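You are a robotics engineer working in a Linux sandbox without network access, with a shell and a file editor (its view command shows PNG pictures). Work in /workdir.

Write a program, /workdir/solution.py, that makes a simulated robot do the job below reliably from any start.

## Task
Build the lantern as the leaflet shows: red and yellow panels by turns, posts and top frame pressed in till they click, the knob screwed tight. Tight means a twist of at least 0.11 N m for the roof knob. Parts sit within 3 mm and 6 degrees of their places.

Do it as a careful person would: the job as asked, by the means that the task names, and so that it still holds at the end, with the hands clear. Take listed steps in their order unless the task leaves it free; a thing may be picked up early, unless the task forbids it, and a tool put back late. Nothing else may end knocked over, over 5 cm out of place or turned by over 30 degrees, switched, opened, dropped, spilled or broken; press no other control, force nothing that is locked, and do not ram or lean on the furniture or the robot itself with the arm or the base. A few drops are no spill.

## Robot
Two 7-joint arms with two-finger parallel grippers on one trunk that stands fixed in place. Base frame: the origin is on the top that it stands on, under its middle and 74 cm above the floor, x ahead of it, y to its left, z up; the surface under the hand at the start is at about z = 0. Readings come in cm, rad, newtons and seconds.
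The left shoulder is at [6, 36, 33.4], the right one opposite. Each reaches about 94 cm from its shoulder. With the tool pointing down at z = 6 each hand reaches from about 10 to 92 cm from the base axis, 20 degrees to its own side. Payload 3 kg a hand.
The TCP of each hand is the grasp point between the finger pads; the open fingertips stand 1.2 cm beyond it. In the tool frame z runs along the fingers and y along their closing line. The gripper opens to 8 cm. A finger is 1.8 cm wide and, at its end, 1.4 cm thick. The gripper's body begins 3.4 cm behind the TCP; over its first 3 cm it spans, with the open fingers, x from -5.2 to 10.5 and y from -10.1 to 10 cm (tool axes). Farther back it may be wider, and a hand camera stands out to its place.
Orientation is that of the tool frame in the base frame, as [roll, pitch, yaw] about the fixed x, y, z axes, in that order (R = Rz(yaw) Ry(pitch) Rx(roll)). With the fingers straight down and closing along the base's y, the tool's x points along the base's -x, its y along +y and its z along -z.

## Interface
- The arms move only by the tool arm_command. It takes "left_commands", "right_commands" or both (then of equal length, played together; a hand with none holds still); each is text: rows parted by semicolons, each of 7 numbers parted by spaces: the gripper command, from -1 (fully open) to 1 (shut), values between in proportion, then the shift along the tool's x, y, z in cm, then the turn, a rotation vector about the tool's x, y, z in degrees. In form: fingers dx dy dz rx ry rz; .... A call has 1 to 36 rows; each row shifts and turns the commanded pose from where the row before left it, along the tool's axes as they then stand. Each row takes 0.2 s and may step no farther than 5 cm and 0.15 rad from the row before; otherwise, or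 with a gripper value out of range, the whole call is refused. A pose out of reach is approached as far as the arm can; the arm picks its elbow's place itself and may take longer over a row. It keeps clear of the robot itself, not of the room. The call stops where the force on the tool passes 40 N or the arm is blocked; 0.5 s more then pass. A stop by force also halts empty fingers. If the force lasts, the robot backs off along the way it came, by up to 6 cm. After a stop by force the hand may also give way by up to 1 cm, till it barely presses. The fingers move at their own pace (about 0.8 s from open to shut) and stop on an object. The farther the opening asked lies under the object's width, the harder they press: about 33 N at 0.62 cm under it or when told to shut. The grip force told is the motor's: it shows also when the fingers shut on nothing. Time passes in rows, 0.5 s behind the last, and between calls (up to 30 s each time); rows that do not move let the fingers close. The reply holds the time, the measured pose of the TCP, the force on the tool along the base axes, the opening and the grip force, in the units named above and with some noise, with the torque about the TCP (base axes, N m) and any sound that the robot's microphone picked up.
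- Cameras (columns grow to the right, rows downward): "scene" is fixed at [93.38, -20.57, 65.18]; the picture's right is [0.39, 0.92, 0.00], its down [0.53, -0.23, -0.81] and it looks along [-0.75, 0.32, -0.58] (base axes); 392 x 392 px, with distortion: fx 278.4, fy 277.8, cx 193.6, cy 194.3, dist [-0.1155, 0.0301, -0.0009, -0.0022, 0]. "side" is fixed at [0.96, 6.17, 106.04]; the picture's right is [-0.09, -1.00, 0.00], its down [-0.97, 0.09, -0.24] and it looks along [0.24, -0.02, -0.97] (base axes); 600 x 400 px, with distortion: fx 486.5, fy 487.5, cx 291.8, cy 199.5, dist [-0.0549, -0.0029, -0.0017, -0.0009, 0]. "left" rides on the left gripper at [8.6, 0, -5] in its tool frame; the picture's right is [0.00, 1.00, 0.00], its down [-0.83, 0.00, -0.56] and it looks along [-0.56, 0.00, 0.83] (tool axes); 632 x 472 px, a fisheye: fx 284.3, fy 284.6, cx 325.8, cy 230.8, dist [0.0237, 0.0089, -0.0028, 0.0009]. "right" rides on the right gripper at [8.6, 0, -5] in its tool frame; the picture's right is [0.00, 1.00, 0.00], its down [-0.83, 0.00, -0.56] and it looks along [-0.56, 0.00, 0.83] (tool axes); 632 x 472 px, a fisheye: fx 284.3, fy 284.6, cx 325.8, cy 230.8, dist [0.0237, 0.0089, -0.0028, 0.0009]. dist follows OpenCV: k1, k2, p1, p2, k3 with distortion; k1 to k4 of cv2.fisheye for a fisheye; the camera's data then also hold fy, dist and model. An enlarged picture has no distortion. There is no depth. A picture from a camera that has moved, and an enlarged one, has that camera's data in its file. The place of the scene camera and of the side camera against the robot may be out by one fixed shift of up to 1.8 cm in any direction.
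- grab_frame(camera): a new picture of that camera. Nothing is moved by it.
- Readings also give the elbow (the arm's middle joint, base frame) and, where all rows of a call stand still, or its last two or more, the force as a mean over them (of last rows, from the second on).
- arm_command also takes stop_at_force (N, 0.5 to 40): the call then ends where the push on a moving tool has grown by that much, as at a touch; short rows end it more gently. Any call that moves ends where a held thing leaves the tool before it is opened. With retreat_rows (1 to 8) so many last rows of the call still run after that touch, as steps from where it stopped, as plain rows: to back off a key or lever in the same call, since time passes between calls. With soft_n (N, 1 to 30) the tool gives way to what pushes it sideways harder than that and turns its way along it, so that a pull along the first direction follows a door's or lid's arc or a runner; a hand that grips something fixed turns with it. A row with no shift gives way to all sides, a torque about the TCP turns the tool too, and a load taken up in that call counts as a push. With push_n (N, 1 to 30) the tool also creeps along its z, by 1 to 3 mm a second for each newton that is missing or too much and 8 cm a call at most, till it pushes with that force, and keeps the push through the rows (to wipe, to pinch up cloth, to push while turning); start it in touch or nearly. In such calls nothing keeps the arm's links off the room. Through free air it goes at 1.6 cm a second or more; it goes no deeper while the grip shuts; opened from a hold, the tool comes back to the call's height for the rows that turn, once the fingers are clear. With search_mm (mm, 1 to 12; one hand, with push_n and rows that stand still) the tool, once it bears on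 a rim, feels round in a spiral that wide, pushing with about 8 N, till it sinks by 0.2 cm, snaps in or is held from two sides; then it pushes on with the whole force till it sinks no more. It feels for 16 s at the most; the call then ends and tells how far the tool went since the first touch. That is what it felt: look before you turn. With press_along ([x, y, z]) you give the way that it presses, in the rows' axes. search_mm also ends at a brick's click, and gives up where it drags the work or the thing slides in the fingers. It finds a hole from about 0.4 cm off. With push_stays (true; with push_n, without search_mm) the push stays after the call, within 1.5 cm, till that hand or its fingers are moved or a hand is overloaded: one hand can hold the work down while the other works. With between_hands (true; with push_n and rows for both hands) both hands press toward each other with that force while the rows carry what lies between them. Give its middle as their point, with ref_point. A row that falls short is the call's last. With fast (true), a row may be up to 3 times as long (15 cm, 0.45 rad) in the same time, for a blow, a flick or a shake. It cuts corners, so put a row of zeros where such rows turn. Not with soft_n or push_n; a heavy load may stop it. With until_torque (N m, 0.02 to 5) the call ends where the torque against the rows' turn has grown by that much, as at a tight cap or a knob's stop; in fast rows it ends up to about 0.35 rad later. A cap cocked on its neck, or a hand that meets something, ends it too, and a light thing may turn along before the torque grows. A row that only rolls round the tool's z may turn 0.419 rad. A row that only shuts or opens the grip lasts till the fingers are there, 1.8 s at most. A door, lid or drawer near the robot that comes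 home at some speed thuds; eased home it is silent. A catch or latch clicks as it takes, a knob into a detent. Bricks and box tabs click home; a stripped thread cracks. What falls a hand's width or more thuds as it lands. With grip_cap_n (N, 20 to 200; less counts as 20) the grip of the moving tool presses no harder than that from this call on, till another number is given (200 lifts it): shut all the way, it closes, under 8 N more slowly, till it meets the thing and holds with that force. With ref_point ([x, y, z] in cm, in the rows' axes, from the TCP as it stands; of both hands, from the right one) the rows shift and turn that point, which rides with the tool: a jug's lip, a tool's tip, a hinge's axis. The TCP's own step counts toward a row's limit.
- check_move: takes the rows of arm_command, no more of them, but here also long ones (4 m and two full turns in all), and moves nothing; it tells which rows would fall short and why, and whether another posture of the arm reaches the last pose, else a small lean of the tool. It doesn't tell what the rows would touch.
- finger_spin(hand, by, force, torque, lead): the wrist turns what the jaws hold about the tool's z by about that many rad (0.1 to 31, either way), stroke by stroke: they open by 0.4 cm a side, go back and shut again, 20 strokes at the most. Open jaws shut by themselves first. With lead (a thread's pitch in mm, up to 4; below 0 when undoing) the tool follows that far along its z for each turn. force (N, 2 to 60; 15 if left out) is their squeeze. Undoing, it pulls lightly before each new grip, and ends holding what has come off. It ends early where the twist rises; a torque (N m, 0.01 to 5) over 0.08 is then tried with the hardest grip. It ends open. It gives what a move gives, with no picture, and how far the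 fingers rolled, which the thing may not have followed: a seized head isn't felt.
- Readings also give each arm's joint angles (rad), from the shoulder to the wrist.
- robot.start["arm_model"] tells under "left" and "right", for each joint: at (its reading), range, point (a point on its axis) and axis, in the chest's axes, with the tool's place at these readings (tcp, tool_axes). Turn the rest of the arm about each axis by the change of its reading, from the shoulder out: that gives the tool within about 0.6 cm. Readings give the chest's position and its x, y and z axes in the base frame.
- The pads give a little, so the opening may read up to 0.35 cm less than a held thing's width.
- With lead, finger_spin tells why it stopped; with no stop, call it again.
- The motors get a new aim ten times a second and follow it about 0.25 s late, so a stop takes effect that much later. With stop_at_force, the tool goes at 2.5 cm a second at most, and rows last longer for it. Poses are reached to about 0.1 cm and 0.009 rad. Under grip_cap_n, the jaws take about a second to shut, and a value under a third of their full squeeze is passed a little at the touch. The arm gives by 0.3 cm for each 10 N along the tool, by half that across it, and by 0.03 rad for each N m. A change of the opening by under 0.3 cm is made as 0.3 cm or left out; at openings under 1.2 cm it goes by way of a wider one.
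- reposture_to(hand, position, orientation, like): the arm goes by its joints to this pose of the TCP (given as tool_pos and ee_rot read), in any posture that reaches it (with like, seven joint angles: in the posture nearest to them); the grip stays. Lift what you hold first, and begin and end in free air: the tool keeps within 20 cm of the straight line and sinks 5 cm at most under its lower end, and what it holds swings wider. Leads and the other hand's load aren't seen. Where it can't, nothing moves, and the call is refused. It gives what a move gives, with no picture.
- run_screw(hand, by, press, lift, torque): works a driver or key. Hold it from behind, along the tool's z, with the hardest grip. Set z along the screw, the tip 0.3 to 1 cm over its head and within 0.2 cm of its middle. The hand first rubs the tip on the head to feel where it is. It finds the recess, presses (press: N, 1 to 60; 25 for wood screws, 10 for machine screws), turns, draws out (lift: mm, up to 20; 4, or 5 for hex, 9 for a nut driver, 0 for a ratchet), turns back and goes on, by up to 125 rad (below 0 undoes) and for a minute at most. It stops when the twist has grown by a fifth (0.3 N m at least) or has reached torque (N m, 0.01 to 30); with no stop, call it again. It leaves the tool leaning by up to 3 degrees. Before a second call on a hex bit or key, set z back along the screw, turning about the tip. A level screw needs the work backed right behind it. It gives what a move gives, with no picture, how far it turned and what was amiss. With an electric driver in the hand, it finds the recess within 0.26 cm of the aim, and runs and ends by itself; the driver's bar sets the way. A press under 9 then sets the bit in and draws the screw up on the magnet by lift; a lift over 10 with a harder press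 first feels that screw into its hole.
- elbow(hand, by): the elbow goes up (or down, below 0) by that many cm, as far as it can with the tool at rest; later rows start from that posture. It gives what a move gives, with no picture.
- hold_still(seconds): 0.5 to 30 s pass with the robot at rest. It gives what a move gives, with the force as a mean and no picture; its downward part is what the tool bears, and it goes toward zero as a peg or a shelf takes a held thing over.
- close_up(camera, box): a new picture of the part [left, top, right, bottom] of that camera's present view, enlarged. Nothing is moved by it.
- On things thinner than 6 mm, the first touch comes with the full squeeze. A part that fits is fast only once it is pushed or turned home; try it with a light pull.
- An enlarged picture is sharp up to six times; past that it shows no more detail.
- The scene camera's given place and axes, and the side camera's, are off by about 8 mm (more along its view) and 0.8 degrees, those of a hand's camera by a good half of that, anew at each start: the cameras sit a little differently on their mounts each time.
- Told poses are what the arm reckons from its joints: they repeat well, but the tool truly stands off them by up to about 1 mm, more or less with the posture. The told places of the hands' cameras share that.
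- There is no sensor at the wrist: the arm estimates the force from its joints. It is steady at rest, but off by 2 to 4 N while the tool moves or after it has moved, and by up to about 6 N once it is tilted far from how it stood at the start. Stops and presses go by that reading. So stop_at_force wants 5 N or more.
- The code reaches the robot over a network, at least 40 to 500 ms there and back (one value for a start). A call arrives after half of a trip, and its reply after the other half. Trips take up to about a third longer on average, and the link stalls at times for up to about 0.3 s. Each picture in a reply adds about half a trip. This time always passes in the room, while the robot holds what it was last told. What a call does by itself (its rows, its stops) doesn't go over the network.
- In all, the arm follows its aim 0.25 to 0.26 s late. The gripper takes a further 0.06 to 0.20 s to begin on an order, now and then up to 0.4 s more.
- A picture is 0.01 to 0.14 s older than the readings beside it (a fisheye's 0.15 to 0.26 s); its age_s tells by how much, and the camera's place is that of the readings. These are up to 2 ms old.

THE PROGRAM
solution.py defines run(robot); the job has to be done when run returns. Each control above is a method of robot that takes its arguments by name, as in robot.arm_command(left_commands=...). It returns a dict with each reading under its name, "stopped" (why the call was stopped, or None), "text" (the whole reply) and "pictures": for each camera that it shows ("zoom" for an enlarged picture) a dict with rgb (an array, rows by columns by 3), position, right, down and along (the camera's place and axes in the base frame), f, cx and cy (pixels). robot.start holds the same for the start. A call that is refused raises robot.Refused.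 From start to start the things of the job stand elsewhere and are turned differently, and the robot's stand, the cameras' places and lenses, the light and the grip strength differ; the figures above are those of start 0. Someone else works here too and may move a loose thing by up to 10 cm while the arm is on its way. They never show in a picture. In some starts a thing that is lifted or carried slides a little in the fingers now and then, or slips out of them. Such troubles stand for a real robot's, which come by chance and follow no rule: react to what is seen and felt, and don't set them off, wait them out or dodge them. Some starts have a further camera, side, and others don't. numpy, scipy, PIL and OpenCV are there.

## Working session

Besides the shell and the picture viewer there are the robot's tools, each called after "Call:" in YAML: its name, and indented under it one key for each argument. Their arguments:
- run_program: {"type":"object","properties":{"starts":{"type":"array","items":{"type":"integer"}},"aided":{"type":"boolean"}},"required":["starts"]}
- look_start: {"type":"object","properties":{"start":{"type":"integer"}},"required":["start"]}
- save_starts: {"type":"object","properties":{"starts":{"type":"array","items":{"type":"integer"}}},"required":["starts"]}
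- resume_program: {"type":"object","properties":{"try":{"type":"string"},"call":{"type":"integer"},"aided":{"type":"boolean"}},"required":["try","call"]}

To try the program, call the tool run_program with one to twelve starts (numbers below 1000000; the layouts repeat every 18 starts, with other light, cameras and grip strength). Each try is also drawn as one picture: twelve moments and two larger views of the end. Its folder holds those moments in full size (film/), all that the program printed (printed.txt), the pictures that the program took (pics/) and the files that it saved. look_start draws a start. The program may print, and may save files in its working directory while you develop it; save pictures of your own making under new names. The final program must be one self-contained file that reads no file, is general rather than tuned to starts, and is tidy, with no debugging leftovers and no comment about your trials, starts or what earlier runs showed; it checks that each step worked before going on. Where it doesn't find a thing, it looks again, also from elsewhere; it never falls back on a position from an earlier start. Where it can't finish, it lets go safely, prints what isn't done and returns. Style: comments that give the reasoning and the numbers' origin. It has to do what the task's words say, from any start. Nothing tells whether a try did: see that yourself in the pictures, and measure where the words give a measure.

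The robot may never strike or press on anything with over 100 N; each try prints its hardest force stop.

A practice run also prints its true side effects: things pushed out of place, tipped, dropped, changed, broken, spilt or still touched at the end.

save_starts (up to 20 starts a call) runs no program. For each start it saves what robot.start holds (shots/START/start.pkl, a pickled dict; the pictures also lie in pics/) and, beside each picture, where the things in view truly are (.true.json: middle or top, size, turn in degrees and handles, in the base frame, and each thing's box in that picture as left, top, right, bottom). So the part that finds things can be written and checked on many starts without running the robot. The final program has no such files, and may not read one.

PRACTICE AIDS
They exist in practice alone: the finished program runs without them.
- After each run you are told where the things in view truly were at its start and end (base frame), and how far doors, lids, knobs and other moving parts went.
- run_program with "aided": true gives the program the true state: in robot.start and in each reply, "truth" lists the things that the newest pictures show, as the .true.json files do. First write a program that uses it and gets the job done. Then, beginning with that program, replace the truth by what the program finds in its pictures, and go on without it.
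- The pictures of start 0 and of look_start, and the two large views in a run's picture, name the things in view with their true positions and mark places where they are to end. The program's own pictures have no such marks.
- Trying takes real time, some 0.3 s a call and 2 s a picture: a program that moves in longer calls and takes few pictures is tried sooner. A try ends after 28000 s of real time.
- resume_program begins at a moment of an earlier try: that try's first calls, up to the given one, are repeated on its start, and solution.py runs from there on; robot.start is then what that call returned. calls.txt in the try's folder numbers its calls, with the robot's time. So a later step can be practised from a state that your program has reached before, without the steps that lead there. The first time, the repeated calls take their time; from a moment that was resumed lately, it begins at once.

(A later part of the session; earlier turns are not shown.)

```bash
cd /workdir; cat src/4_* src/5_*
```

```text
# ------------------------------------------------------------------------------------------------
# Finding things by their colours
# ------------------------------------------------------------------------------------------------

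def chroma(rgb):
    """Log ratios of red and blue to green, which light and shade leave alone."""
    return np.log(rgb[..., ::2] / rgb[..., 1:2])


def table_chroma(views):
    """The bare table's colour, against which a camera's colour cast is taken out. It is the
    commonest colour in front of the robot, at the table's height."""
    spots, found = lattice(np.arange(5, 60, 2), np.arange(-60, 61, 2), [0]), []
    for view in views:
        pixels = view.project(spots)
        found.append(chroma(sample(view.rgb, pixels[None])[0][view.usable(pixels)]))
    found = np.vstack(found)
    peers = [(length(found - colour) < 0.04).sum() * (colour[0] > colour[1]) for colour in found[::5]]
    typical = found[::5][np.argmax(peers)]
    return np.median(found[length(found - typical) < 0.08], axis=0)


def colour_maps(view, table):
    """For each colour a picture that runs from -1 (surely not) to 1 (surely it). The limits lie
    halfway between the measured colours of the parts, relative to the table's."""
    red, blue = np.moveaxis(chroma(view.rgb) - table.astype(np.float32), -1, 0)
    cool = blue - red
    maps = {"blue": (cool - 0.42) / 0.12,
            "red": (red - 0.45) / 0.12,
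            "brown": (0.13 - np.hypot(red - 0.25, blue + 0.16)) / 0.06,
            "gold": np.minimum(-blue - 0.33, 0.55 - red) / 0.1,
            "amber": (-blue - 0.14) / 0.08,
            "straw": (0.11 - np.hypot(red - 0.06, blue + 0.18)) / 0.05,
            "pale": np.minimum((cool - 0.05) / 0.04, (0.4 - cool) / 0.1)}
    rows, columns = np.indices(red.shape)
    usable = view.usable(np.dstack([columns, rows])) & ~covered(view, view.blockers)
    return {name: np.clip(value, -1, 1) * usable for name, value in maps.items()}


def covered(view, spheres):
    """The part of the picture that the spheres cover."""
    mask = np.zeros(view.rgb.shape[:2], np.uint8)
    rays = spheres[:, :3] - view.eye
    near = (unit(rays) @ view.pose[:3, 2] > 0.1) & (length(rays) > spheres[:, 3])
    radii = view.picture["f"] * (spheres[:, 3] + 0.4) / length(rays)
    for pixel, radius in zip(view.project(spheres[near, :3]), radii[near]):
        cv2.circle(mask, (int(pixel[0]), int(pixel[1])), int(1.1 * radius) + 1, 1, -1)
    return mask > 0


class Search:
    """Scores poses of one kind against the colours in some views.

    Where a known thing covers the picture nothing speaks against a pose, since the thing may hide
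    it; and nothing speaks for it either if that thing has the same colour."""

    def __init__(self, kind, views, known):
        self.kind, self.layers = kind, []
        for view in views:
            maps = {colour: view.colours[colour].copy() for colour, _, _ in kind.marks}
            for thing in known:
                if thing.kind is TRAY:
                    continue
                mask = covered(view, thing.spheres)
                for colour, image in maps.items():
                    image[mask] = 0 if colour in thing.kind.colours else np.maximum(image[mask], 0)
            self.layers.append((view, maps))

    def scores(self, poses):
        """About 1 for a pose that all views confirm; 0 or less where there is nothing."""
        poses, groups = poses.astype(np.float32), []
        for colour, sign, points in self.kind.marks:
            marks, total, weight = apply(poses, points), 0, 0.1
            for view, maps in self.layers:
                pixels = view.project(marks)
                value = sample(maps[colour], pixels)
                nearness = np.minimum(1, 40 / length(poses[:, :3, 3] - view.eye)) ** 2
                total = total + nearness * sign * value.mean(1)
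                weight = weight + nearness * (0.25 + 0.75 * (value != 0).mean(1))
            groups.append(total / weight)
        # Bare table meets every "should not", so the worst group of marks counts for half.
        return (np.min(groups, axis=0) + np.mean(groups, axis=0)) / 2

    def refine(self, poses, sigma, rounds=7):
        """The best pose near the given ones, by a random search that narrows, and its score."""
        for k in range(rounds):
            parents = poses[RANDOM.integers(len(poses), size=500)]
            steps = RANDOM.normal(size=(500, 6)) * sigma * 0.7 ** k
            children = parents.copy()
            children[:, :3, :3] = Rotation.from_rotvec(steps[:, 3:]).as_matrix() @ parents[:, :3, :3]
            pivot = self.kind.spheres[:, :3].mean(0)
            children[:, :3, 3] += steps[:, :3] + (parents - children)[:, :3, :3] @ pivot
            poses = np.vstack([poses, children])
            scores = self.scores(poses)
            poses = poses[np.argsort(-scores)[:10]]
        return poses[0], scores.max()

    def best(self, spots, rests, yaws=None):
        """Tries the rest poses at every spot and in every direction, and refines the best."""
        size = np.ptp(self.kind.spheres[:, :2], axis=0).max()
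        turned = []
        for rest in rests:
            period = self.kind.period if abs(rest[2, 2]) > 0.9 else 360
            middle = apply(rest, self.kind.spheres[:, :3]).mean(0)
            turned += [turn("z", yaw) @ shift(*-middle[:2]) @ rest
                       for yaw in yaws or np.arange(0, max(period, 1), 15)]
        seeds, values = [], []
        for pose in turned:
            poses = np.repeat(pose[None], len(spots), 0)
            poses[:, :3, 3] += spots
            scores = self.scores(poses)
            top = np.argsort(-scores)[:20]
            seeds += list(poses[top])
            values += list(scores[top])
        seeds = np.array(seeds)[np.argsort(values)[::-1][:20]]
        return self.refine(seeds, spread(0.4 + 0.03 * size, 0, 0, 8))


class Thing:
    def __init__(self, kind, pose, known=False):
        self.kind, self.pose = kind, pose
        self.known = known          # its pose is known well enough to choose a grip
        self.set_down = 0           # how often it has been set down for a new grip

    @property
    def spheres(self):
        return moved_balls(self.pose, self.kind.spheres)

    @property
    def middle(self):
        return self.spheres[:, :3].mean(0)

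    def found_at(self, pose):
        """Of the upright poses that look alike, it takes the one that is turned the least."""
        if self.kind.period and pose[2, 2] > 0.9:
            turned = heading(pose[:3, 0]) - heading(self.pose[:3, 0])
            pose = pose @ turn("z", wrapped(turned, self.kind.period) - turned)
        self.pose = pose


class Table:
    """What is known to stand on the table."""
    AREA = (-8, 70), (-64, 64)      # as far as the arms can work

    def __init__(self):
        self.things, self.lantern = [], None
        self.stands = {POST: [], RED: [], YELLOW: []}     # the trays' sockets and slots

    def of(self, kind):
        return [thing for thing in self.things if thing.kind is kind]

    def spheres(self, *without):
        return np.vstack([NO_BALLS] + [thing.spheres for thing in self.things if thing not in without])

    def floor(self, points):
        """The height of the top under each point: a tray's floor or the table."""
        heights = np.zeros(len(points))
        for tray in self.of(TRAY):
            heights[np.all(np.abs(apply(inverse(tray.pose), points)[:, :2]) < TRAY.half, 1)] = TRAY.floor
        return heights

    def spots(self, xs, ys, step):
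        points = lattice(np.arange(*xs, step), np.arange(*ys, step), [0])
        return points + self.floor(points)[:, None] * UP

    def search(self, kind, views, *without):
        return Search(kind, views, [thing for thing in self.things if thing not in without])

    def find(self, kind, views, area=AREA, rests=None, yaws=None, without=()):
        """The likeliest pose of a thing of this kind, and its score."""
        step = np.clip(np.ptp(kind.marks[0][2], axis=0).max() / 7, 0.5 if kind is CANDLE else 0.9, 2.5)
        spots = self.spots(*area, step) * [1, 1, kind is not TRAY]
        return self.search(kind, views, *without).best(spots, rests or kind.rests, yaws)

    def read_racks(self, views):
        """Each tray has a row of six places, 4.2 cm apart, along one of its long sides."""
        def rows(offset):
            return [np.array([tray.pose @ shift(4.2 * (k - 2.5), side * offset, TRAY.floor) @ turn("z", 90)
                              for k in range(6)]) for tray in self.of(TRAY) for side in (-1, 1)]

        search = self.search(POST, views)
        sockets = max(rows(10.75), key=lambda row: search.scores(row).sum())
        self.things += [Thing(POST, pose, known=True) for pose in sockets]
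        searches = self.search(RED, views), self.search(YELLOW, views)
        slots = max(rows(9.75), key=lambda row: np.maximum(*(s.scores(row) for s in searches)).sum())
        # Only a panel's top shows past its neighbours, and only where it is seen from the side.
        votes, tops = np.zeros(6), apply(slots, lattice([-1.4, -0.7, 0.7, 1.4], [0], [8.5, 9.2, 9.9]))
        for view in views:
            sight = tops.mean(1) - view.eye
            facing = np.abs(unit(sight) @ slots[0][:3, 1]) * (40 / length(sight)) ** 2
            votes += facing * sample(view.colours["red"] - view.colours["straw"], view.project(tops)).mean(1)
        self.things += [Thing(RED if vote > np.median(votes) else YELLOW, pose, known=True)
                        for pose, vote in zip(slots, votes)]
        slots = list(slots)
        self.stands = {POST: list(sockets), RED: slots, YELLOW: slots}

    def is_stand(self, kind, pose):
        """Whether a part with this pose stands in a socket or slot of a tray."""
        return pose[2, 2] > 0.97 and any(length(stand[:3, 3] - pose[:3, 3]) < 1.2 for stand in self.stands.get(kind, ()))

    def racked(self, thing):
        return self.is_stand(thing.kind, thing.pose)

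    def remember_stand(self, thing):
        """A part measured in its rack shows exactly where that socket or slot is."""
        stands = self.stands[thing.kind]
        mouth = apply(thing.pose, 1.5 * UP[None])[0]
        nearest = np.argmin([length(stand[:3, 3] - mouth) for stand in stands])
        stands[nearest] = shift(*mouth[:2], thing.pose[2, 3]) @ turn("z", heading(thing.pose[:3, 0]))

# ------------------------------------------------------------------------------------------------
# The hand's shape, and the arms
# ------------------------------------------------------------------------------------------------

OPEN = 8.0
SHOULDER_HEIGHT = 33.4
# The robot's fixed parts: the two arm pedestals with their shoulders, and the mast with its foot
# and bracket.
PEDESTALS = balls(np.vstack([lattice([6], [-36, 36], np.arange(3, 36, 4)), lattice([1], [-36, 36], [3, 8])]), 8.0)
PEDESTALS = np.vstack([PEDESTALS, balls(lattice([6], [-36, 36], [SHOULDER_HEIGHT - 2]), 12.5)])
MAST = np.vstack([column(5.5, 2, 8), column(4.0, 12, 60), balls(lattice(np.arange(-9, 6, 2), [-2.5, 0, 2.5], [11]), 2.2)])


def downward(yaw, pitch=0.0):
    """Fingers down and camera toward -x, then pitched so that the camera rises, then yawed."""
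    return turn("z", yaw) @ turn("y", 180 + pitch)


def hand_boxes(width):
    """The hand as boxes in the tool frame: rows of middle and half size."""
    inner = width / 2
    spans = [(-1.7, 1.7, -10.2, 10.2, -5.0, -3.4), (-2.3, 2.3, -10.2, 10.2, -10.3, -5.0),      # palm
             (-5.2, -2.3, -1.7, 1.7, -8.5, -4.5), (2.3, 7.5, -1.5, 1.5, -10.3, -6.5),          # bracket
             (7.5, 11.0, -1.5, 1.5, -8.5, -4.4), (-4.4, 4.4, -4.4, 4.4, -18.0, -10.3)]         # camera, flange
    for near, far, low, high in ((0.0, 1.4, -0.9, 1.2), (0.1, 2.0, -2.0, -0.9), (0.3, 2.6, -3.4, -2.0)):
        spans += [(-0.9, 0.9, inner + near, inner + far, low, high),
                  (-0.9, 0.9, -inner - far, -inner - near, low, high)]
    spans = np.array(spans, np.float32)
    return (spans[:, ::2] + spans[:, 1::2]) / 2, (spans[:, 1::2] - spans[:, ::2]) / 2


def finger_spheres(width):
    return np.array([[x, side * (width / 2 + out), z, 0.7] for side in (-1, 1) for x in (-0.35, 0.35)
                     for out, z in ((0.7, 0.6), (0.7, -0.3), (1.2, -1.2), (1.7, -2.1), (1.9, -3.0))])


def hand_gaps(tools, width, spheres):
    """For each tool pose the least distance from the hand to the spheres; at most 10."""
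    gaps = np.full(len(tools), 10.0)
    for k in range(0, len(tools), 50):
        batch = tools[k:k + 50]
        near = spheres[(length(spheres[:, None, :3] - batch[:, :3, 3]).min(1) < 22 + spheres[:, 3])]
        if len(near):
            local = apply(inverse(batch), near[:, :3]).astype(np.float32)
            for middle, half in zip(*hand_boxes(width)):
                outside = np.maximum(np.abs(local - middle) - half, 0)
                gaps[k:k + 50] = np.minimum(gaps[k:k + 50], (np.sqrt(np.einsum("ijk,ijk->ij", outside, outside))
                                                             - near[:, 3]).min(1))
    return gaps


def lowest(tools, width):
    """The height of the hand's lowest point."""
    middles, halves = hand_boxes(width)
    return (apply(tools, middles)[..., 2] - np.abs(tools[:, 2, :3]) @ halves.T).min(1)


def sphere_gap(these, those):
    if not len(these) or not len(those):
        return np.inf
    return (cdist(these[:, :3], those[:, :3]) - these[:, 3:] - those[:, 3]).min()


def raised(pose, height):
    return shift(0, 0, height) @ pose


def rows_through(poses, fingers):
    """The command rows that lead through the poses."""
    steps = [step_between(np.eye(4), inverse(a) @ b) for a, b in zip(poses, poses[1:])]
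    return [" ".join(f"{v:.4f}" for v in (fingers, *step[:3], *np.degrees(step[3:]))) for step in steps]


class Link:
    """The line to the robot. It keeps the newest readings and counts the clicks heard."""

    def __init__(self, robot):
        self.robot, self.readings, self.clicks = robot, dict(robot.start), 0

    def call(self, control, **arguments):
        reply = getattr(self.robot, control)(**arguments)
        self.readings.update(reply)
        self.count = getattr(self, "count", 0) + 1  #DEV
        if control != "check_move" and (reply["stopped"] or "heard" in reply["text"] or "reach" in reply["text"]): note("   !", self.count, control, [r[:110] for r in reply["text"].splitlines() if r.startswith(("stopped", "heard")) or "reach" in r])  #DEV
        self.clicks += any(row.startswith("heard") and ("snap" in row or "click" in row)
                           for row in reply["text"].splitlines())
        return reply


class Arm:
    # Ranges (rad) of the joints that limit this job: shoulder lift, elbow, wrist pitch and roll.
    LIFT, ELBOW, PITCH, ROLL = 1.728, (0.105, 3.037), (-0.576, 3.124), (-3.648, 2.077)

    def __init__(self, link, name):
        self.link, self.name = link, name
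        self.side = 1 if name == "left" else -1
        self.shoulder = np.array([6.0, 36.0 * self.side, SHOULDER_HEIGHT])
        self.fingers = -1.0
        self.mount, self.table = np.zeros(6), None
        self.lens = View(link.robot.start["pictures"][name], self.mount)
        self.camera = inverse(self.pose) @ self.lens.told

    def reading(self, name):
        return np.array(self.link.readings[f"{self.name}_{name}"], float)

    @property
    def pose(self):
        pose = shift(*self.reading("tool_pos"))
        pose[:3, :3] = Rotation.from_euler("xyz", self.reading("ee_rot")).as_matrix()
        return pose

    @property
    def width(self):
        return float(self.reading("gripper_width"))

    # ---- kinematics; the link lengths are those of robot.start["arm_model"]

    @property
    def spheres(self):
        """The arm as it stands, from the shoulder to the palm."""
        flange = self.pose @ shift(0, 0, -20.7)
        wrist = flange @ turn("z", self.side * np.degrees(self.reading("joint angles")[6])) @ shift(8.8)
        bones = [self.shoulder, self.reading("elbow"), wrist[:3, 3], flange[:3, 3], apply(self.pose, -12 * UP[None])[0]]
        palm = apply(self.pose, np.vstack([lattice([0], [-8, -4, 0, 4, 8], [-6.5]), [[9, 0, -6.5], [0, 0, -2]]]))
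        return np.vstack([balls(np.linspace(a, b, 6), 6.0) for a, b in zip(bones, bones[1:])] + [balls(palm, 3.0)])

    def postures(self, tools):
        """The easiest posture for each tool pose: its strain (infinite if there is none), the
        wrist's roll, and points along the wrist and forearm. With the roll given, the other joints
        follow in closed form, so all rolls are tried."""
        rolls = np.linspace(*self.ROLL, 67)[1:-1]
        wrists = tools[:, None] @ np.array([shift(0, 0, -20.7) @ turn("z", self.side * np.degrees(roll)) @ shift(8.8)
                                            for roll in rolls])
        axes, centres = wrists[..., :3, :3], wrists[..., :3, 3]
        x, y, z = np.einsum("nkij,nki->jnk", axes, self.shoulder - centres)
        upper, fore = np.hypot(8.25, 31.6), np.hypot(8.25, 38.4)
        with np.errstate(invalid="ignore"):
            elbow = (np.arctan(8.25 / 31.6) + np.arctan(8.25 / 38.4)
                     + np.arccos((x * x + y * y + z * z - upper ** 2 - fore ** 2) / (2 * upper * fore)))
            out = 8.25 * (1 - np.cos(elbow)) + 31.6 * np.sin(elbow)
            back = -8.25 * np.sin(elbow) - 31.6 * np.cos(elbow) - 38.4
            twist = -np.arcsin(y / out)
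        pitch = (np.arctan2(out * np.cos(twist), back) - np.arctan2(x, z) + 1.5) % (2 * np.pi) - 1.5
        across = 8.25 * np.cos(twist)
        local = np.stack([across * np.cos(pitch) + 38.4 * np.sin(pitch), -8.25 * np.sin(twist),
                          across * np.sin(pitch) - 38.4 * np.cos(pitch)], -1)
        elbows = centres + np.einsum("nkij,nkj->nki", axes, local)
        rise = (elbows[..., 2] - SHOULDER_HEIGHT) / upper
        spare = np.minimum.reduce([self.ELBOW[1] - elbow, elbow - 0.6, pitch - self.PITCH[0], self.PITCH[1] - pitch,
                                   np.broadcast_to(np.minimum(rolls - self.ROLL[0], self.ROLL[1] - rolls), x.shape),
                                   rise + 0.1])
        strain = 3 * np.clip(1 - spare / 0.4, 0, 1) ** 2 + 0.4 * twist ** 2 + 0.6 * (1 - rise)
        strain = np.where(spare > 0, strain, np.inf)
        best = np.arange(len(tools)), np.argmin(strain, 1)
        wrist, flange = centres[best], apply(tools, -20.7 * UP[None])[:, 0]
        links = [flange, (flange + wrist) / 2] + [wrist + part * (elbows[best] - wrist) for part in (0, 0.15, 0.3, 0.5)]
        return strain[best], rolls[best[1]], np.nan_to_num(np.stack(links, 1))

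    def attitude(self, pose, roll):
        """The pose as position, lean and yaw. The yaw counts on past a half turn as the wrist's roll
        does, so that going straight between two attitudes never crosses the roll's end stop."""
        axis = np.cross(-UP, pose[:3, 2])
        lean = unit(axis) * np.radians(angle_between(-UP, pose[:3, 2]))
        yaw = heading(Rotation.from_rotvec(-lean).apply(-pose[:3, 0]))
        expected = heading(pose[:3, 3] - self.shoulder) + self.side * np.degrees(roll)
        return np.r_[pose[:3, 3], lean, expected + wrapped(yaw - expected)]

    def swing(self, start, goal, roll=None):
        """Poses from start to goal, turning the way round that the wrist allows."""
        rolls = self.postures(np.array([start, goal]))[1]
        first, last = self.attitude(start, rolls[0] if roll is None else roll), self.attitude(goal, rolls[1])
        steps = 1 + int(max(abs(last[6] - first[6]) / 40, np.degrees(length(last[3:6] - first[3:6])) / 25))
        return [nudged(downward(key[6]), key[:6]) for key in np.linspace(first, last, steps + 1)[1:]]

    # ---- moving

    def reaches(self, path):
        """Asks the robot, whose own reckoning of its joints and its body has the last word."""
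        try:
            rows = ";".join(rows_through([self.pose, *path], self.fingers))
            return "fall short" not in self.link.call("check_move", **{f"{self.name}_commands": rows})["text"]
        except self.link.robot.Refused:
            return False

    def follow(self, path, **options):
        """Goes through the poses; returns why it ended early, or None. The rows start from the
        measured pose, so each move also takes out the error that the one before left."""
        rows = rows_through(subdivided([self.pose, *path], 4.5, 7.5), self.fingers)
        for k in range(0, len(rows), 36):
            reply = self.link.call("arm_command", **{f"{self.name}_commands": ";".join(rows[k:k + 36])}, **options)
            if reply["stopped"] or "out of reach" in reply["text"]:
                return reply["stopped"] or "out of reach"
        return None

    def is_at(self, pose):
        error = step_between(self.pose, pose)
        return length(error[:3]) < 1.5 and length(error[3:]) < 0.1

    def settle(self, pose, within=0.035):
        """Joint friction leaves a move up to 0.1 cm aside. That repeats when the hand comes down
        the same way again, so it can be taken out, and stays out as the hand goes on down."""
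        for _ in range(4):
            error = step_between(self.pose, pose)
            note("    settle", error)  #DEV
            if length(error[:2]) < within and length(error[3:]) < 0.006:
                break
            self.follow([raised(pose, 1.0), pose])

    def reposture(self, pose):
        try:
            self.link.call("reposture_to", hand=self.name, position=[float(v) for v in pose[:3, 3]],
                           orientation=[float(v) for v in Rotation.from_matrix(pose[:3, :3]).as_euler("xyz")])
        except self.link.robot.Refused:
            pass        # the caller sees that the arm hasn't arrived

    def rest(self):
        """A picture is up to 0.26 s older than its readings, so the arm must have come to rest."""
        self.link.call("hold_still", seconds=0.5)

    def set_width(self, width):
        self.fingers = 1 - width / 4
        self.follow([self.pose])

    # ---- looking

    def picture(self, reply, name, blockers):
        view = View(reply["pictures"][name], self.mount)
        self.link.pictures = getattr(self.link, "pictures", 0) + 1; view.number, view.truth, view.tool = self.link.pictures, reply.get("truth"), self.pose  #DEV
        view.blockers = np.vstack([moved_balls(self.pose, finger_spheres(self.width)), blockers])
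        return view

    def glance(self, blockers=NO_BALLS):
        return self.picture(self.link.call("grab_frame", camera=self.name), self.name, blockers)

    def zoom(self, points, blockers=NO_BALLS):
        """An enlarged picture that just holds the points. 105 px is the sixfold enlargement."""
        pixels = self.lens.pixels(apply(inverse(self.pose @ self.camera @ nudged(np.eye(4), self.mount)), points))
        size = np.array(self.lens.rgb.shape[1::-1])
        low, high = np.clip(pixels.min(0), 0, size), np.clip(pixels.max(0), 0, size)
        half = np.clip((high - low).max() / 2 + 15, 53, 190)
        middle = np.clip((low + high) / 2, half, size - half)
        box = [int(v) for v in (*(middle - half), *(middle + half))]
        return self.picture(self.link.call("close_up", camera=self.name, box=box), "zoom", blockers)
```

```bash
cd /workdir; cat src/6_*
```

```text
# ------------------------------------------------------------------------------------------------
# Choosing arms, grips and routes
# ------------------------------------------------------------------------------------------------

class Unfinished(Exception):
    """The job can't go on."""


class Setback(Exception):
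    """A step went wrong, and is to be tried again after a new look."""


# One way to move a part: the arm, the tool's pose at the pick, the part's pose in the tool frame,
# the part's width and the jaws' opening, the part's pose at the goal, and its seat on the base
# (None if it is only set down).
Way = namedtuple("Way", "arm tool hold width opening goal seat")

LOOK_HEIGHT = 7.0       # a part is measured from this far above its grip
FINGER_ROOM = 0.6       # beside the part, for each open finger


def crowding(gap, least, ample):
    """A cost that is 0 with an ample gap, rises to 3 at the least allowed, and is infinite below."""
    return np.where(gap < least, np.inf, 3 * np.clip((ample - gap) / (ample - least), 0, 1) ** 2)


def squared(pose):
    """A lying round part's pose, spun about its own axis till its y is level."""
    if abs(pose[2, 2]) > 0.9:
        return pose
    level = unit(np.cross(UP, pose[:3, 2]))
    out = pose.copy()
    out[:3, :2] = np.c_[np.cross(level, pose[:3, 2]), level]
    return out


class Planner:
    def __init__(self, arms, table):
        self.arms, self.table = arms, table
        self.busy = set(arms)       # the arms that aren't parked

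    def obstacles(self, *without):
        return np.vstack([self.table.spheres(*without), MAST])

    def costs(self, arm, tools, width, obstacles):
        """How awkward each tool pose is; infinite where it can't be taken."""
        costs = np.full(len(tools), np.inf)
        keep = np.flatnonzero((tools[:, 2, 2] < 0.1)
                              & (lowest(tools, width) > self.table.floor(tools[:, :3, 3]) - 0.03))
        if not len(keep):
            return costs
        strain, _, links = arm.postures(tools[keep])
        # The robot keeps its wrists about 18 cm from its pedestals' axes, but not its fingers or cameras.
        clear = cdist(links[:, :3].reshape(-1, 3), PEDESTALS[:, :3]).reshape(len(keep), -1).min(1)
        strain += crowding(clear, 17.0, 23.0) + crowding(hand_gaps(tools[keep], width, PEDESTALS), 0.8, 5.0)
        strain += 0.04 * np.maximum(0, length(tools[keep, :2, 3] - arm.shoulder[:2]) - 45)
        keep, links, strain = (values[np.isfinite(strain)] for values in (keep, links, strain))
        if not len(keep):
            return costs
        tall = np.vstack([obstacles[obstacles[:, 2] > 4], PEDESTALS])
        room = (cdist(links.reshape(-1, 3), tall[:, :3]) - tall[:, 3]).min(1).reshape(len(keep), -1)
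        room = np.minimum(room, links[..., 2] - 1.5).min(1) - 6.0       # the links' radius
        lean = np.arccos(np.clip(-tools[keep, 2, 2], -1, 1))
        costs[keep] = (strain + 1.0 * lean ** 2 + 1.0 * lean + crowding(room, 0.0, 5.0)
                       + crowding(hand_gaps(tools[keep], width, obstacles), 0.15, 1.3))
        return costs

    # ---- routes

    def room_along(self, poses, load):
        """The least gap on a path for the hand and for its load, a (thing, hold) pair or None."""
        poses = subdivided(poses, 3, 10)
        obstacles = np.vstack([self.obstacles(load and load[0]), PEDESTALS])
        gaps = [hand_gaps(poses, OPEN, obstacles).min()]
        if load:
            gaps += [sphere_gap(moved_balls(pose @ load[1], load[0].kind.spheres), obstacles) for pose in poses]
        return min(gaps)

    def way_out(self, arm, pose, height, load):
        """From the pose straight up, then out into the open, where the hand is free to turn. Beside
        a pedestal it rises only a little, so as to pass under the shoulder."""
        x, y, z = pose[:3, 3]
        outside = pose.copy()
        outside[:3, 3] = np.clip(x, 32, 52), arm.side * np.clip(arm.side * y, -18, 66), max(z, height)
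        paths = [[raised(pose, np.clip(height - z, 0, rise)), outside] for rise in (height, 15, 11, LOOK_HEIGHT, 2)]
        if length(outside[:2, 3] - (x, y)) < 3:
            return paths[0]
        rooms = [min(4.0, self.room_along(path, load)) for path in paths]
        return paths[np.argmax(rooms)]

    def route(self, arm, start, goal, load=None):
        """The lowest route that keeps 2 cm clear on the way across. At 26 cm a held post passes
        over the standing ones, and the fingers over the knob."""
        roll = arm.reading("joint angles")[6] if np.allclose(start, arm.pose) else None
        for height in (26, 32, 40):
            out, back = (self.way_out(arm, end, height, load) for end in (start, goal))
            across = arm.swing(out[-1], back[-1], roll)
            if self.room_along([out[-1], *across], load) > 2.0:
                break
        return [*out, *across, back[0], goal]

    def use(self, arm):
        """Parks the other arm out at its own side."""
        for other in self.busy - {arm}:
            self.travel(other, shift(32, 64 * other.side, 38) @ downward(45 * other.side))
            self.busy.remove(other)

    def travel(self, arm, goal, load=None):
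        path = self.route(arm, arm.pose, goal, load)
        stopped = arm.follow(path) if arm.reaches(path) else "out of reach"
        if stopped == "out of reach":
            # The elbow has wandered into a corner; going by the joints, high up, undoes that.
            note("REPOSTURE", arm.link.readings["text"][:200])  #DEV
            back = self.way_out(arm, goal, 38, load)
            arm.follow(self.way_out(arm, arm.pose, 38, load))
            if arm.pose[2, 3] > 33:
                arm.reposture(back[1])
            if arm.is_at(back[1]) and arm.reaches([back[0], goal]):
                stopped = arm.follow([back[0], goal])
        note("travel", arm.name, describe(goal), step_between(arm.pose, goal), stopped)  #DEV
        if stopped or not arm.is_at(goal):
            raise Setback(f"the {arm.name} arm didn't get through")

    def go(self, arm, goal):
        self.use(arm)
        self.busy.add(arm)
        self.travel(arm, goal)

    def aside(self, arm, tool, distance, load=None):
        """The tool pose moved along the closing line, to the easier side."""
        sides = np.array([shift(*unit(tool[:3, 1] * [1, 1, 0]) * way * distance) @ tool for way in (-1, 1)])
        costs = self.costs(arm, sides, OPEN, self.obstacles(load))
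        return sides[np.argmin(np.minimum(costs, 50) + 0.02 * length(sides[:, :3, 3] - arm.shoulder))]

    def first_reachable(self, options):
        """Goes to the cheapest of (cost, arm, tool pose) that the robot can reach; returns the arm."""
        for cost, arm, tool in sorted(options, key=lambda option: option[0])[:12]:
            self.use(arm)
            if np.isfinite(cost) and arm.reaches(self.route(arm, arm.pose, tool)):
                self.go(arm, tool)
                return arm
        raise Setback("no place to look from")

    def go_and_see(self, thing, earlier):
        """Brings a hand camera to where it sees the thing freely, from another side than before."""
        sight = unit(np.array([-0.35, 0.0, 1.0]))       # in the tool frame; it passes the fingers
        near = 16 + np.ptp(thing.spheres[:, :3], axis=0).max()
        tools = np.array([downward(yaw, pitch) for yaw in range(0, 360, 30) for pitch in (-15, 0, 20, 45, 65)] * 2)
        distances = np.repeat([near, near + 10], len(tools) // 2)
        eyes = thing.middle - distances[:, None] * (tools[:, :3, :3] @ sight)
        tools[:, :3, 3] = eyes - tools[:, :3, :3] @ self.arms[0].camera[:3, 3]
        blockers = np.vstack([self.obstacles(thing), PEDESTALS])
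        blockers = blockers[length(blockers[:, :3] - thing.middle) < near + 20]
        costs = 0.1 * (distances - near) + 12 * np.array([hidden(eye, thing.spheres[:, :3], blockers).mean() for eye in eyes])
        costs += crowding(hand_gaps(tools, OPEN, self.obstacles()), 2.5, 5.0)
        for view in earlier:
            costs += [0.15 * max(0, 40 - angle_between(eye - thing.middle, view.eye - thing.middle)) for eye in eyes]
        options = []
        for arm in self.arms:
            total = costs + self.costs(arm, tools, OPEN, self.obstacles()) + (arm not in self.busy)
            options += [(cost, arm, tool) for cost, tool in zip(total, tools)]
        return self.first_reachable(options)

    # ---- grips and goals

    def picks(self, thing):
        """Ways to take the thing, with their costs; they have no goal yet."""
        kind, obstacles = thing.kind, self.obstacles(thing)
        pose = thing.pose if kind.period else squared(thing.pose)
        # A light part that lies free turns into line as the jaws close, so they may come askew.
        slews = (0, -15, 15, -30, 30) if kind in (KNOB, POST) and abs(pose[2, 2]) < 0.3 else (0,)
        found = []
        for grip, slew in itertools.product(kind.grips, slews):
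            opening = min(OPEN, max(1.4, grip.width + 2 * FINGER_ROOM + 0.06 * abs(slew)))
            turned = shift(*thing.middle) @ turn("z", slew) @ shift(*-thing.middle) @ pose
            tilts = np.arange(-130, 131, 10)
            tools = np.array([turned @ turn("z", spin) @ grip.frame @ downward(0, tilt)
                              for tilt in tilts for spin in grip.spins])
            # A low part is taken as deep as the top under it lets the fingertips go.
            lift = np.maximum(0, self.table.floor(tools[:, :3, 3]) + 0.15 - lowest(tools, opening))
            tools[:, 2, 3] += np.minimum(lift, 1.05)
            fits = np.flatnonzero((lift < 1.25) & (np.abs(tools[:, 2, 1]) < 0.35) & (tools[:, 2, 2] < 0.1))
            fits = fits[hand_gaps(tools[fits], opening, thing.spheres) > 0.1]
            for arm in self.arms if len(fits) else ():
                costs = np.full(len(tools), np.inf)
                costs[fits] = self.costs(arm, tools[fits], opening, obstacles)
                costs += grip.cost + lift + abs(slew) / 12 + 0.3 * (arm not in self.busy)
                for row in np.arange(len(tools)).reshape(len(tilts), -1):
                    found += [(costs[k], Way(arm, tools[k], inverse(tools[k]) @ turned, grip.width, opening, None, None))
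                              for k in row[np.argsort(costs[row])[:4]] if np.isfinite(costs[k])]
        return found

    def goals(self, thing, seats):
        """Where the thing may go, as (cost, pose, seat). Setting it down for a new grip costs extra."""
        kind, base = thing.kind, self.table.lantern.pose
        goals = [(0.0, base @ seat, seat) for seat in seats]
        extra = 6.0 + 6 * thing.set_down
        if kind in self.table.stands:
            others = self.table.spheres(thing)
            stands = [stand for stand in self.table.stands[kind]
                      if sphere_gap(moved_balls(stand, kind.spheres), others) > 0.3]
            # Those farthest from the robot leave the most grips open.
            goals += [(extra + 0.7 * k, stand, None) for k, stand in enumerate(sorted(stands, key=lambda s: -s[0, 3])[:2])]
        for spot in self.free_spots(thing) if kind not in (FRAME, ROOF) else ():
            if kind not in self.table.stands:
                # The knob stands up by itself from 20 degrees; it would tip only from 33.
                goals += [(extra + lean / 10, shift(*spot) @ shift(0, 0, 0.86 * np.sin(np.radians(lean))) @ turn("z", yaw)
                           @ turn("y", lean), None) for lean in ((0, 10, 20) if kind is KNOB else (0,))
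                          for yaw in (range(0, 360, 30) if lean else (0,))]
            if thing.pose[2, 2] < 0.5:
                goals += [(extra + 6, shift(*spot) @ turn("z", yaw) @ kind.rests[1], None) for yaw in range(0, 360, 30)]
        return goals

    def free_spots(self, thing):
        """The roomiest flat spot before each arm."""
        spots = self.table.spots((28, 47), (-54, 55), 3)
        obstacles = self.obstacles(thing)
        room = (cdist(spots[:, :2], obstacles[:, :2]) - obstacles[:, 3])
        merit = np.minimum(room.min(1), 9) + 0.3 * np.minimum(room[:, obstacles[:, 2] > 3].min(1), 20)
        merit -= 0.05 * length(np.abs(spots[:, :2]) - (40, 25))
        return [spots[np.argmax(np.where(side * spots[:, 1] > 0, merit, -np.inf))] for side in (-1, 1)]

    def places(self, thing, way, goals):
        """The way completed by each of its best goals, with their costs."""
        kind, options = thing.kind, []
        for cost, pose, seat in goals:
            upright = pose[2, 2] > 0.999
            for spin in range(0, 360, kind.period or 15) if upright else (0, 180):
                spun = turn("z", spin)
                options.append((cost, pose @ spun, None if seat is None else seat @ spun))
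        tools = np.array([pose for _, pose, _ in options]) @ inverse(way.hold)
        costs = self.costs(way.arm, tools, max(1.4, way.width + 2 * FINGER_ROOM), self.obstacles(thing))
        costs += [cost for cost, _, _ in options]
        final = np.array([seat is not None for _, _, seat in options])
        if kind is KNOB:
            # It is screwed on by turning about the tool's axis.
            costs[final & (tools[:, 2, 2] > -0.996)] = np.inf
        costs[(np.abs(tools[:, 2, 1]) > 0.2) | (lowest(tools, way.width) < 0.1 + self.table.floor(tools[:, :3, 3]))] = np.inf
        best = [k for group in (final, ~final) for k in np.flatnonzero(group)[np.argsort(costs[group])[:4]]]
        return [(costs[k], way._replace(goal=options[k][1], seat=options[k][2])) for k in best if np.isfinite(costs[k])]

    def delivery(self, thing, way, start):
        """The path from the start to the way's goal."""
        tool = way.goal @ inverse(way.hold)
        return self.route(way.arm, start, tool, (thing, way.hold))

    def choose(self, thing, seats):
        """The cheapest way to move the thing that the robot confirms. Goals are worked out only for
        the picks that come to the front of the queue."""
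        goals, order = self.goals(thing, seats), itertools.count()
        queue = [(cost, next(order), 0, way) for cost, way in self.picks(thing)]
        heapq.heapify(queue)
        refused = []        # tool poses that the robot can't reach; those like them are put off
        while queue and len(refused) < 40:
            cost, _, delay, way = heapq.heappop(queue)
            if way.goal is None:
                for extra, whole in self.places(thing, way, goals):
                    heapq.heappush(queue, (cost + extra, next(order), 0, whole))
                continue
            arm, ends = way.arm, (way.tool, way.goal @ inverse(way.hold))
            apart = [length(step_between(end, pose) * [0.1, 0.1, 0.1, 1, 1, 1])
                     for other, pose in refused if other is arm for end in ends]
            doubt = sum(100 if gap < 0.01 else 0.7 * (gap < 0.45) for gap in apart)
            if doubt > delay:
                heapq.heappush(queue, (cost + doubt - delay, next(order), doubt, way))
                continue
            self.use(arm)
            approach = self.route(arm, arm.pose, way.tool)
            if arm.reaches(approach + self.delivery(thing, way, way.tool)):
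                note("WAY", round(cost, 1), arm.name, describe(way.tool), "->", describe(ends[1]), way.seat is not None, way.width)  #DEV
                return way
            note(" way?", round(cost, 1), arm.name, describe(way.tool), "->", describe(ends[1]), len(approach), arm.link.readings["text"][:170])  #DEV
            refused.append((arm, ends[arm.reaches(approach)]))
        raise Setback(f"no way to take the {thing.kind.name}")

    def still_fits(self, thing, way):
        """Whether the hand has room at the goal with the hold as it has turned out."""
        tool = way.goal @ inverse(way.hold)
        return np.isfinite(self.costs(way.arm, tool[None], way.width + 0.4, self.obstacles(thing))[0])

    def choose_again(self, thing, way, seats):
        """A new goal for a thing that has shifted in the fingers."""
        for _, whole in sorted(self.places(thing, way, self.goals(thing, seats)), key=lambda option: option[0]):
            if way.arm.reaches(self.delivery(thing, whole, way.arm.pose)):
                return whole
        return None
```

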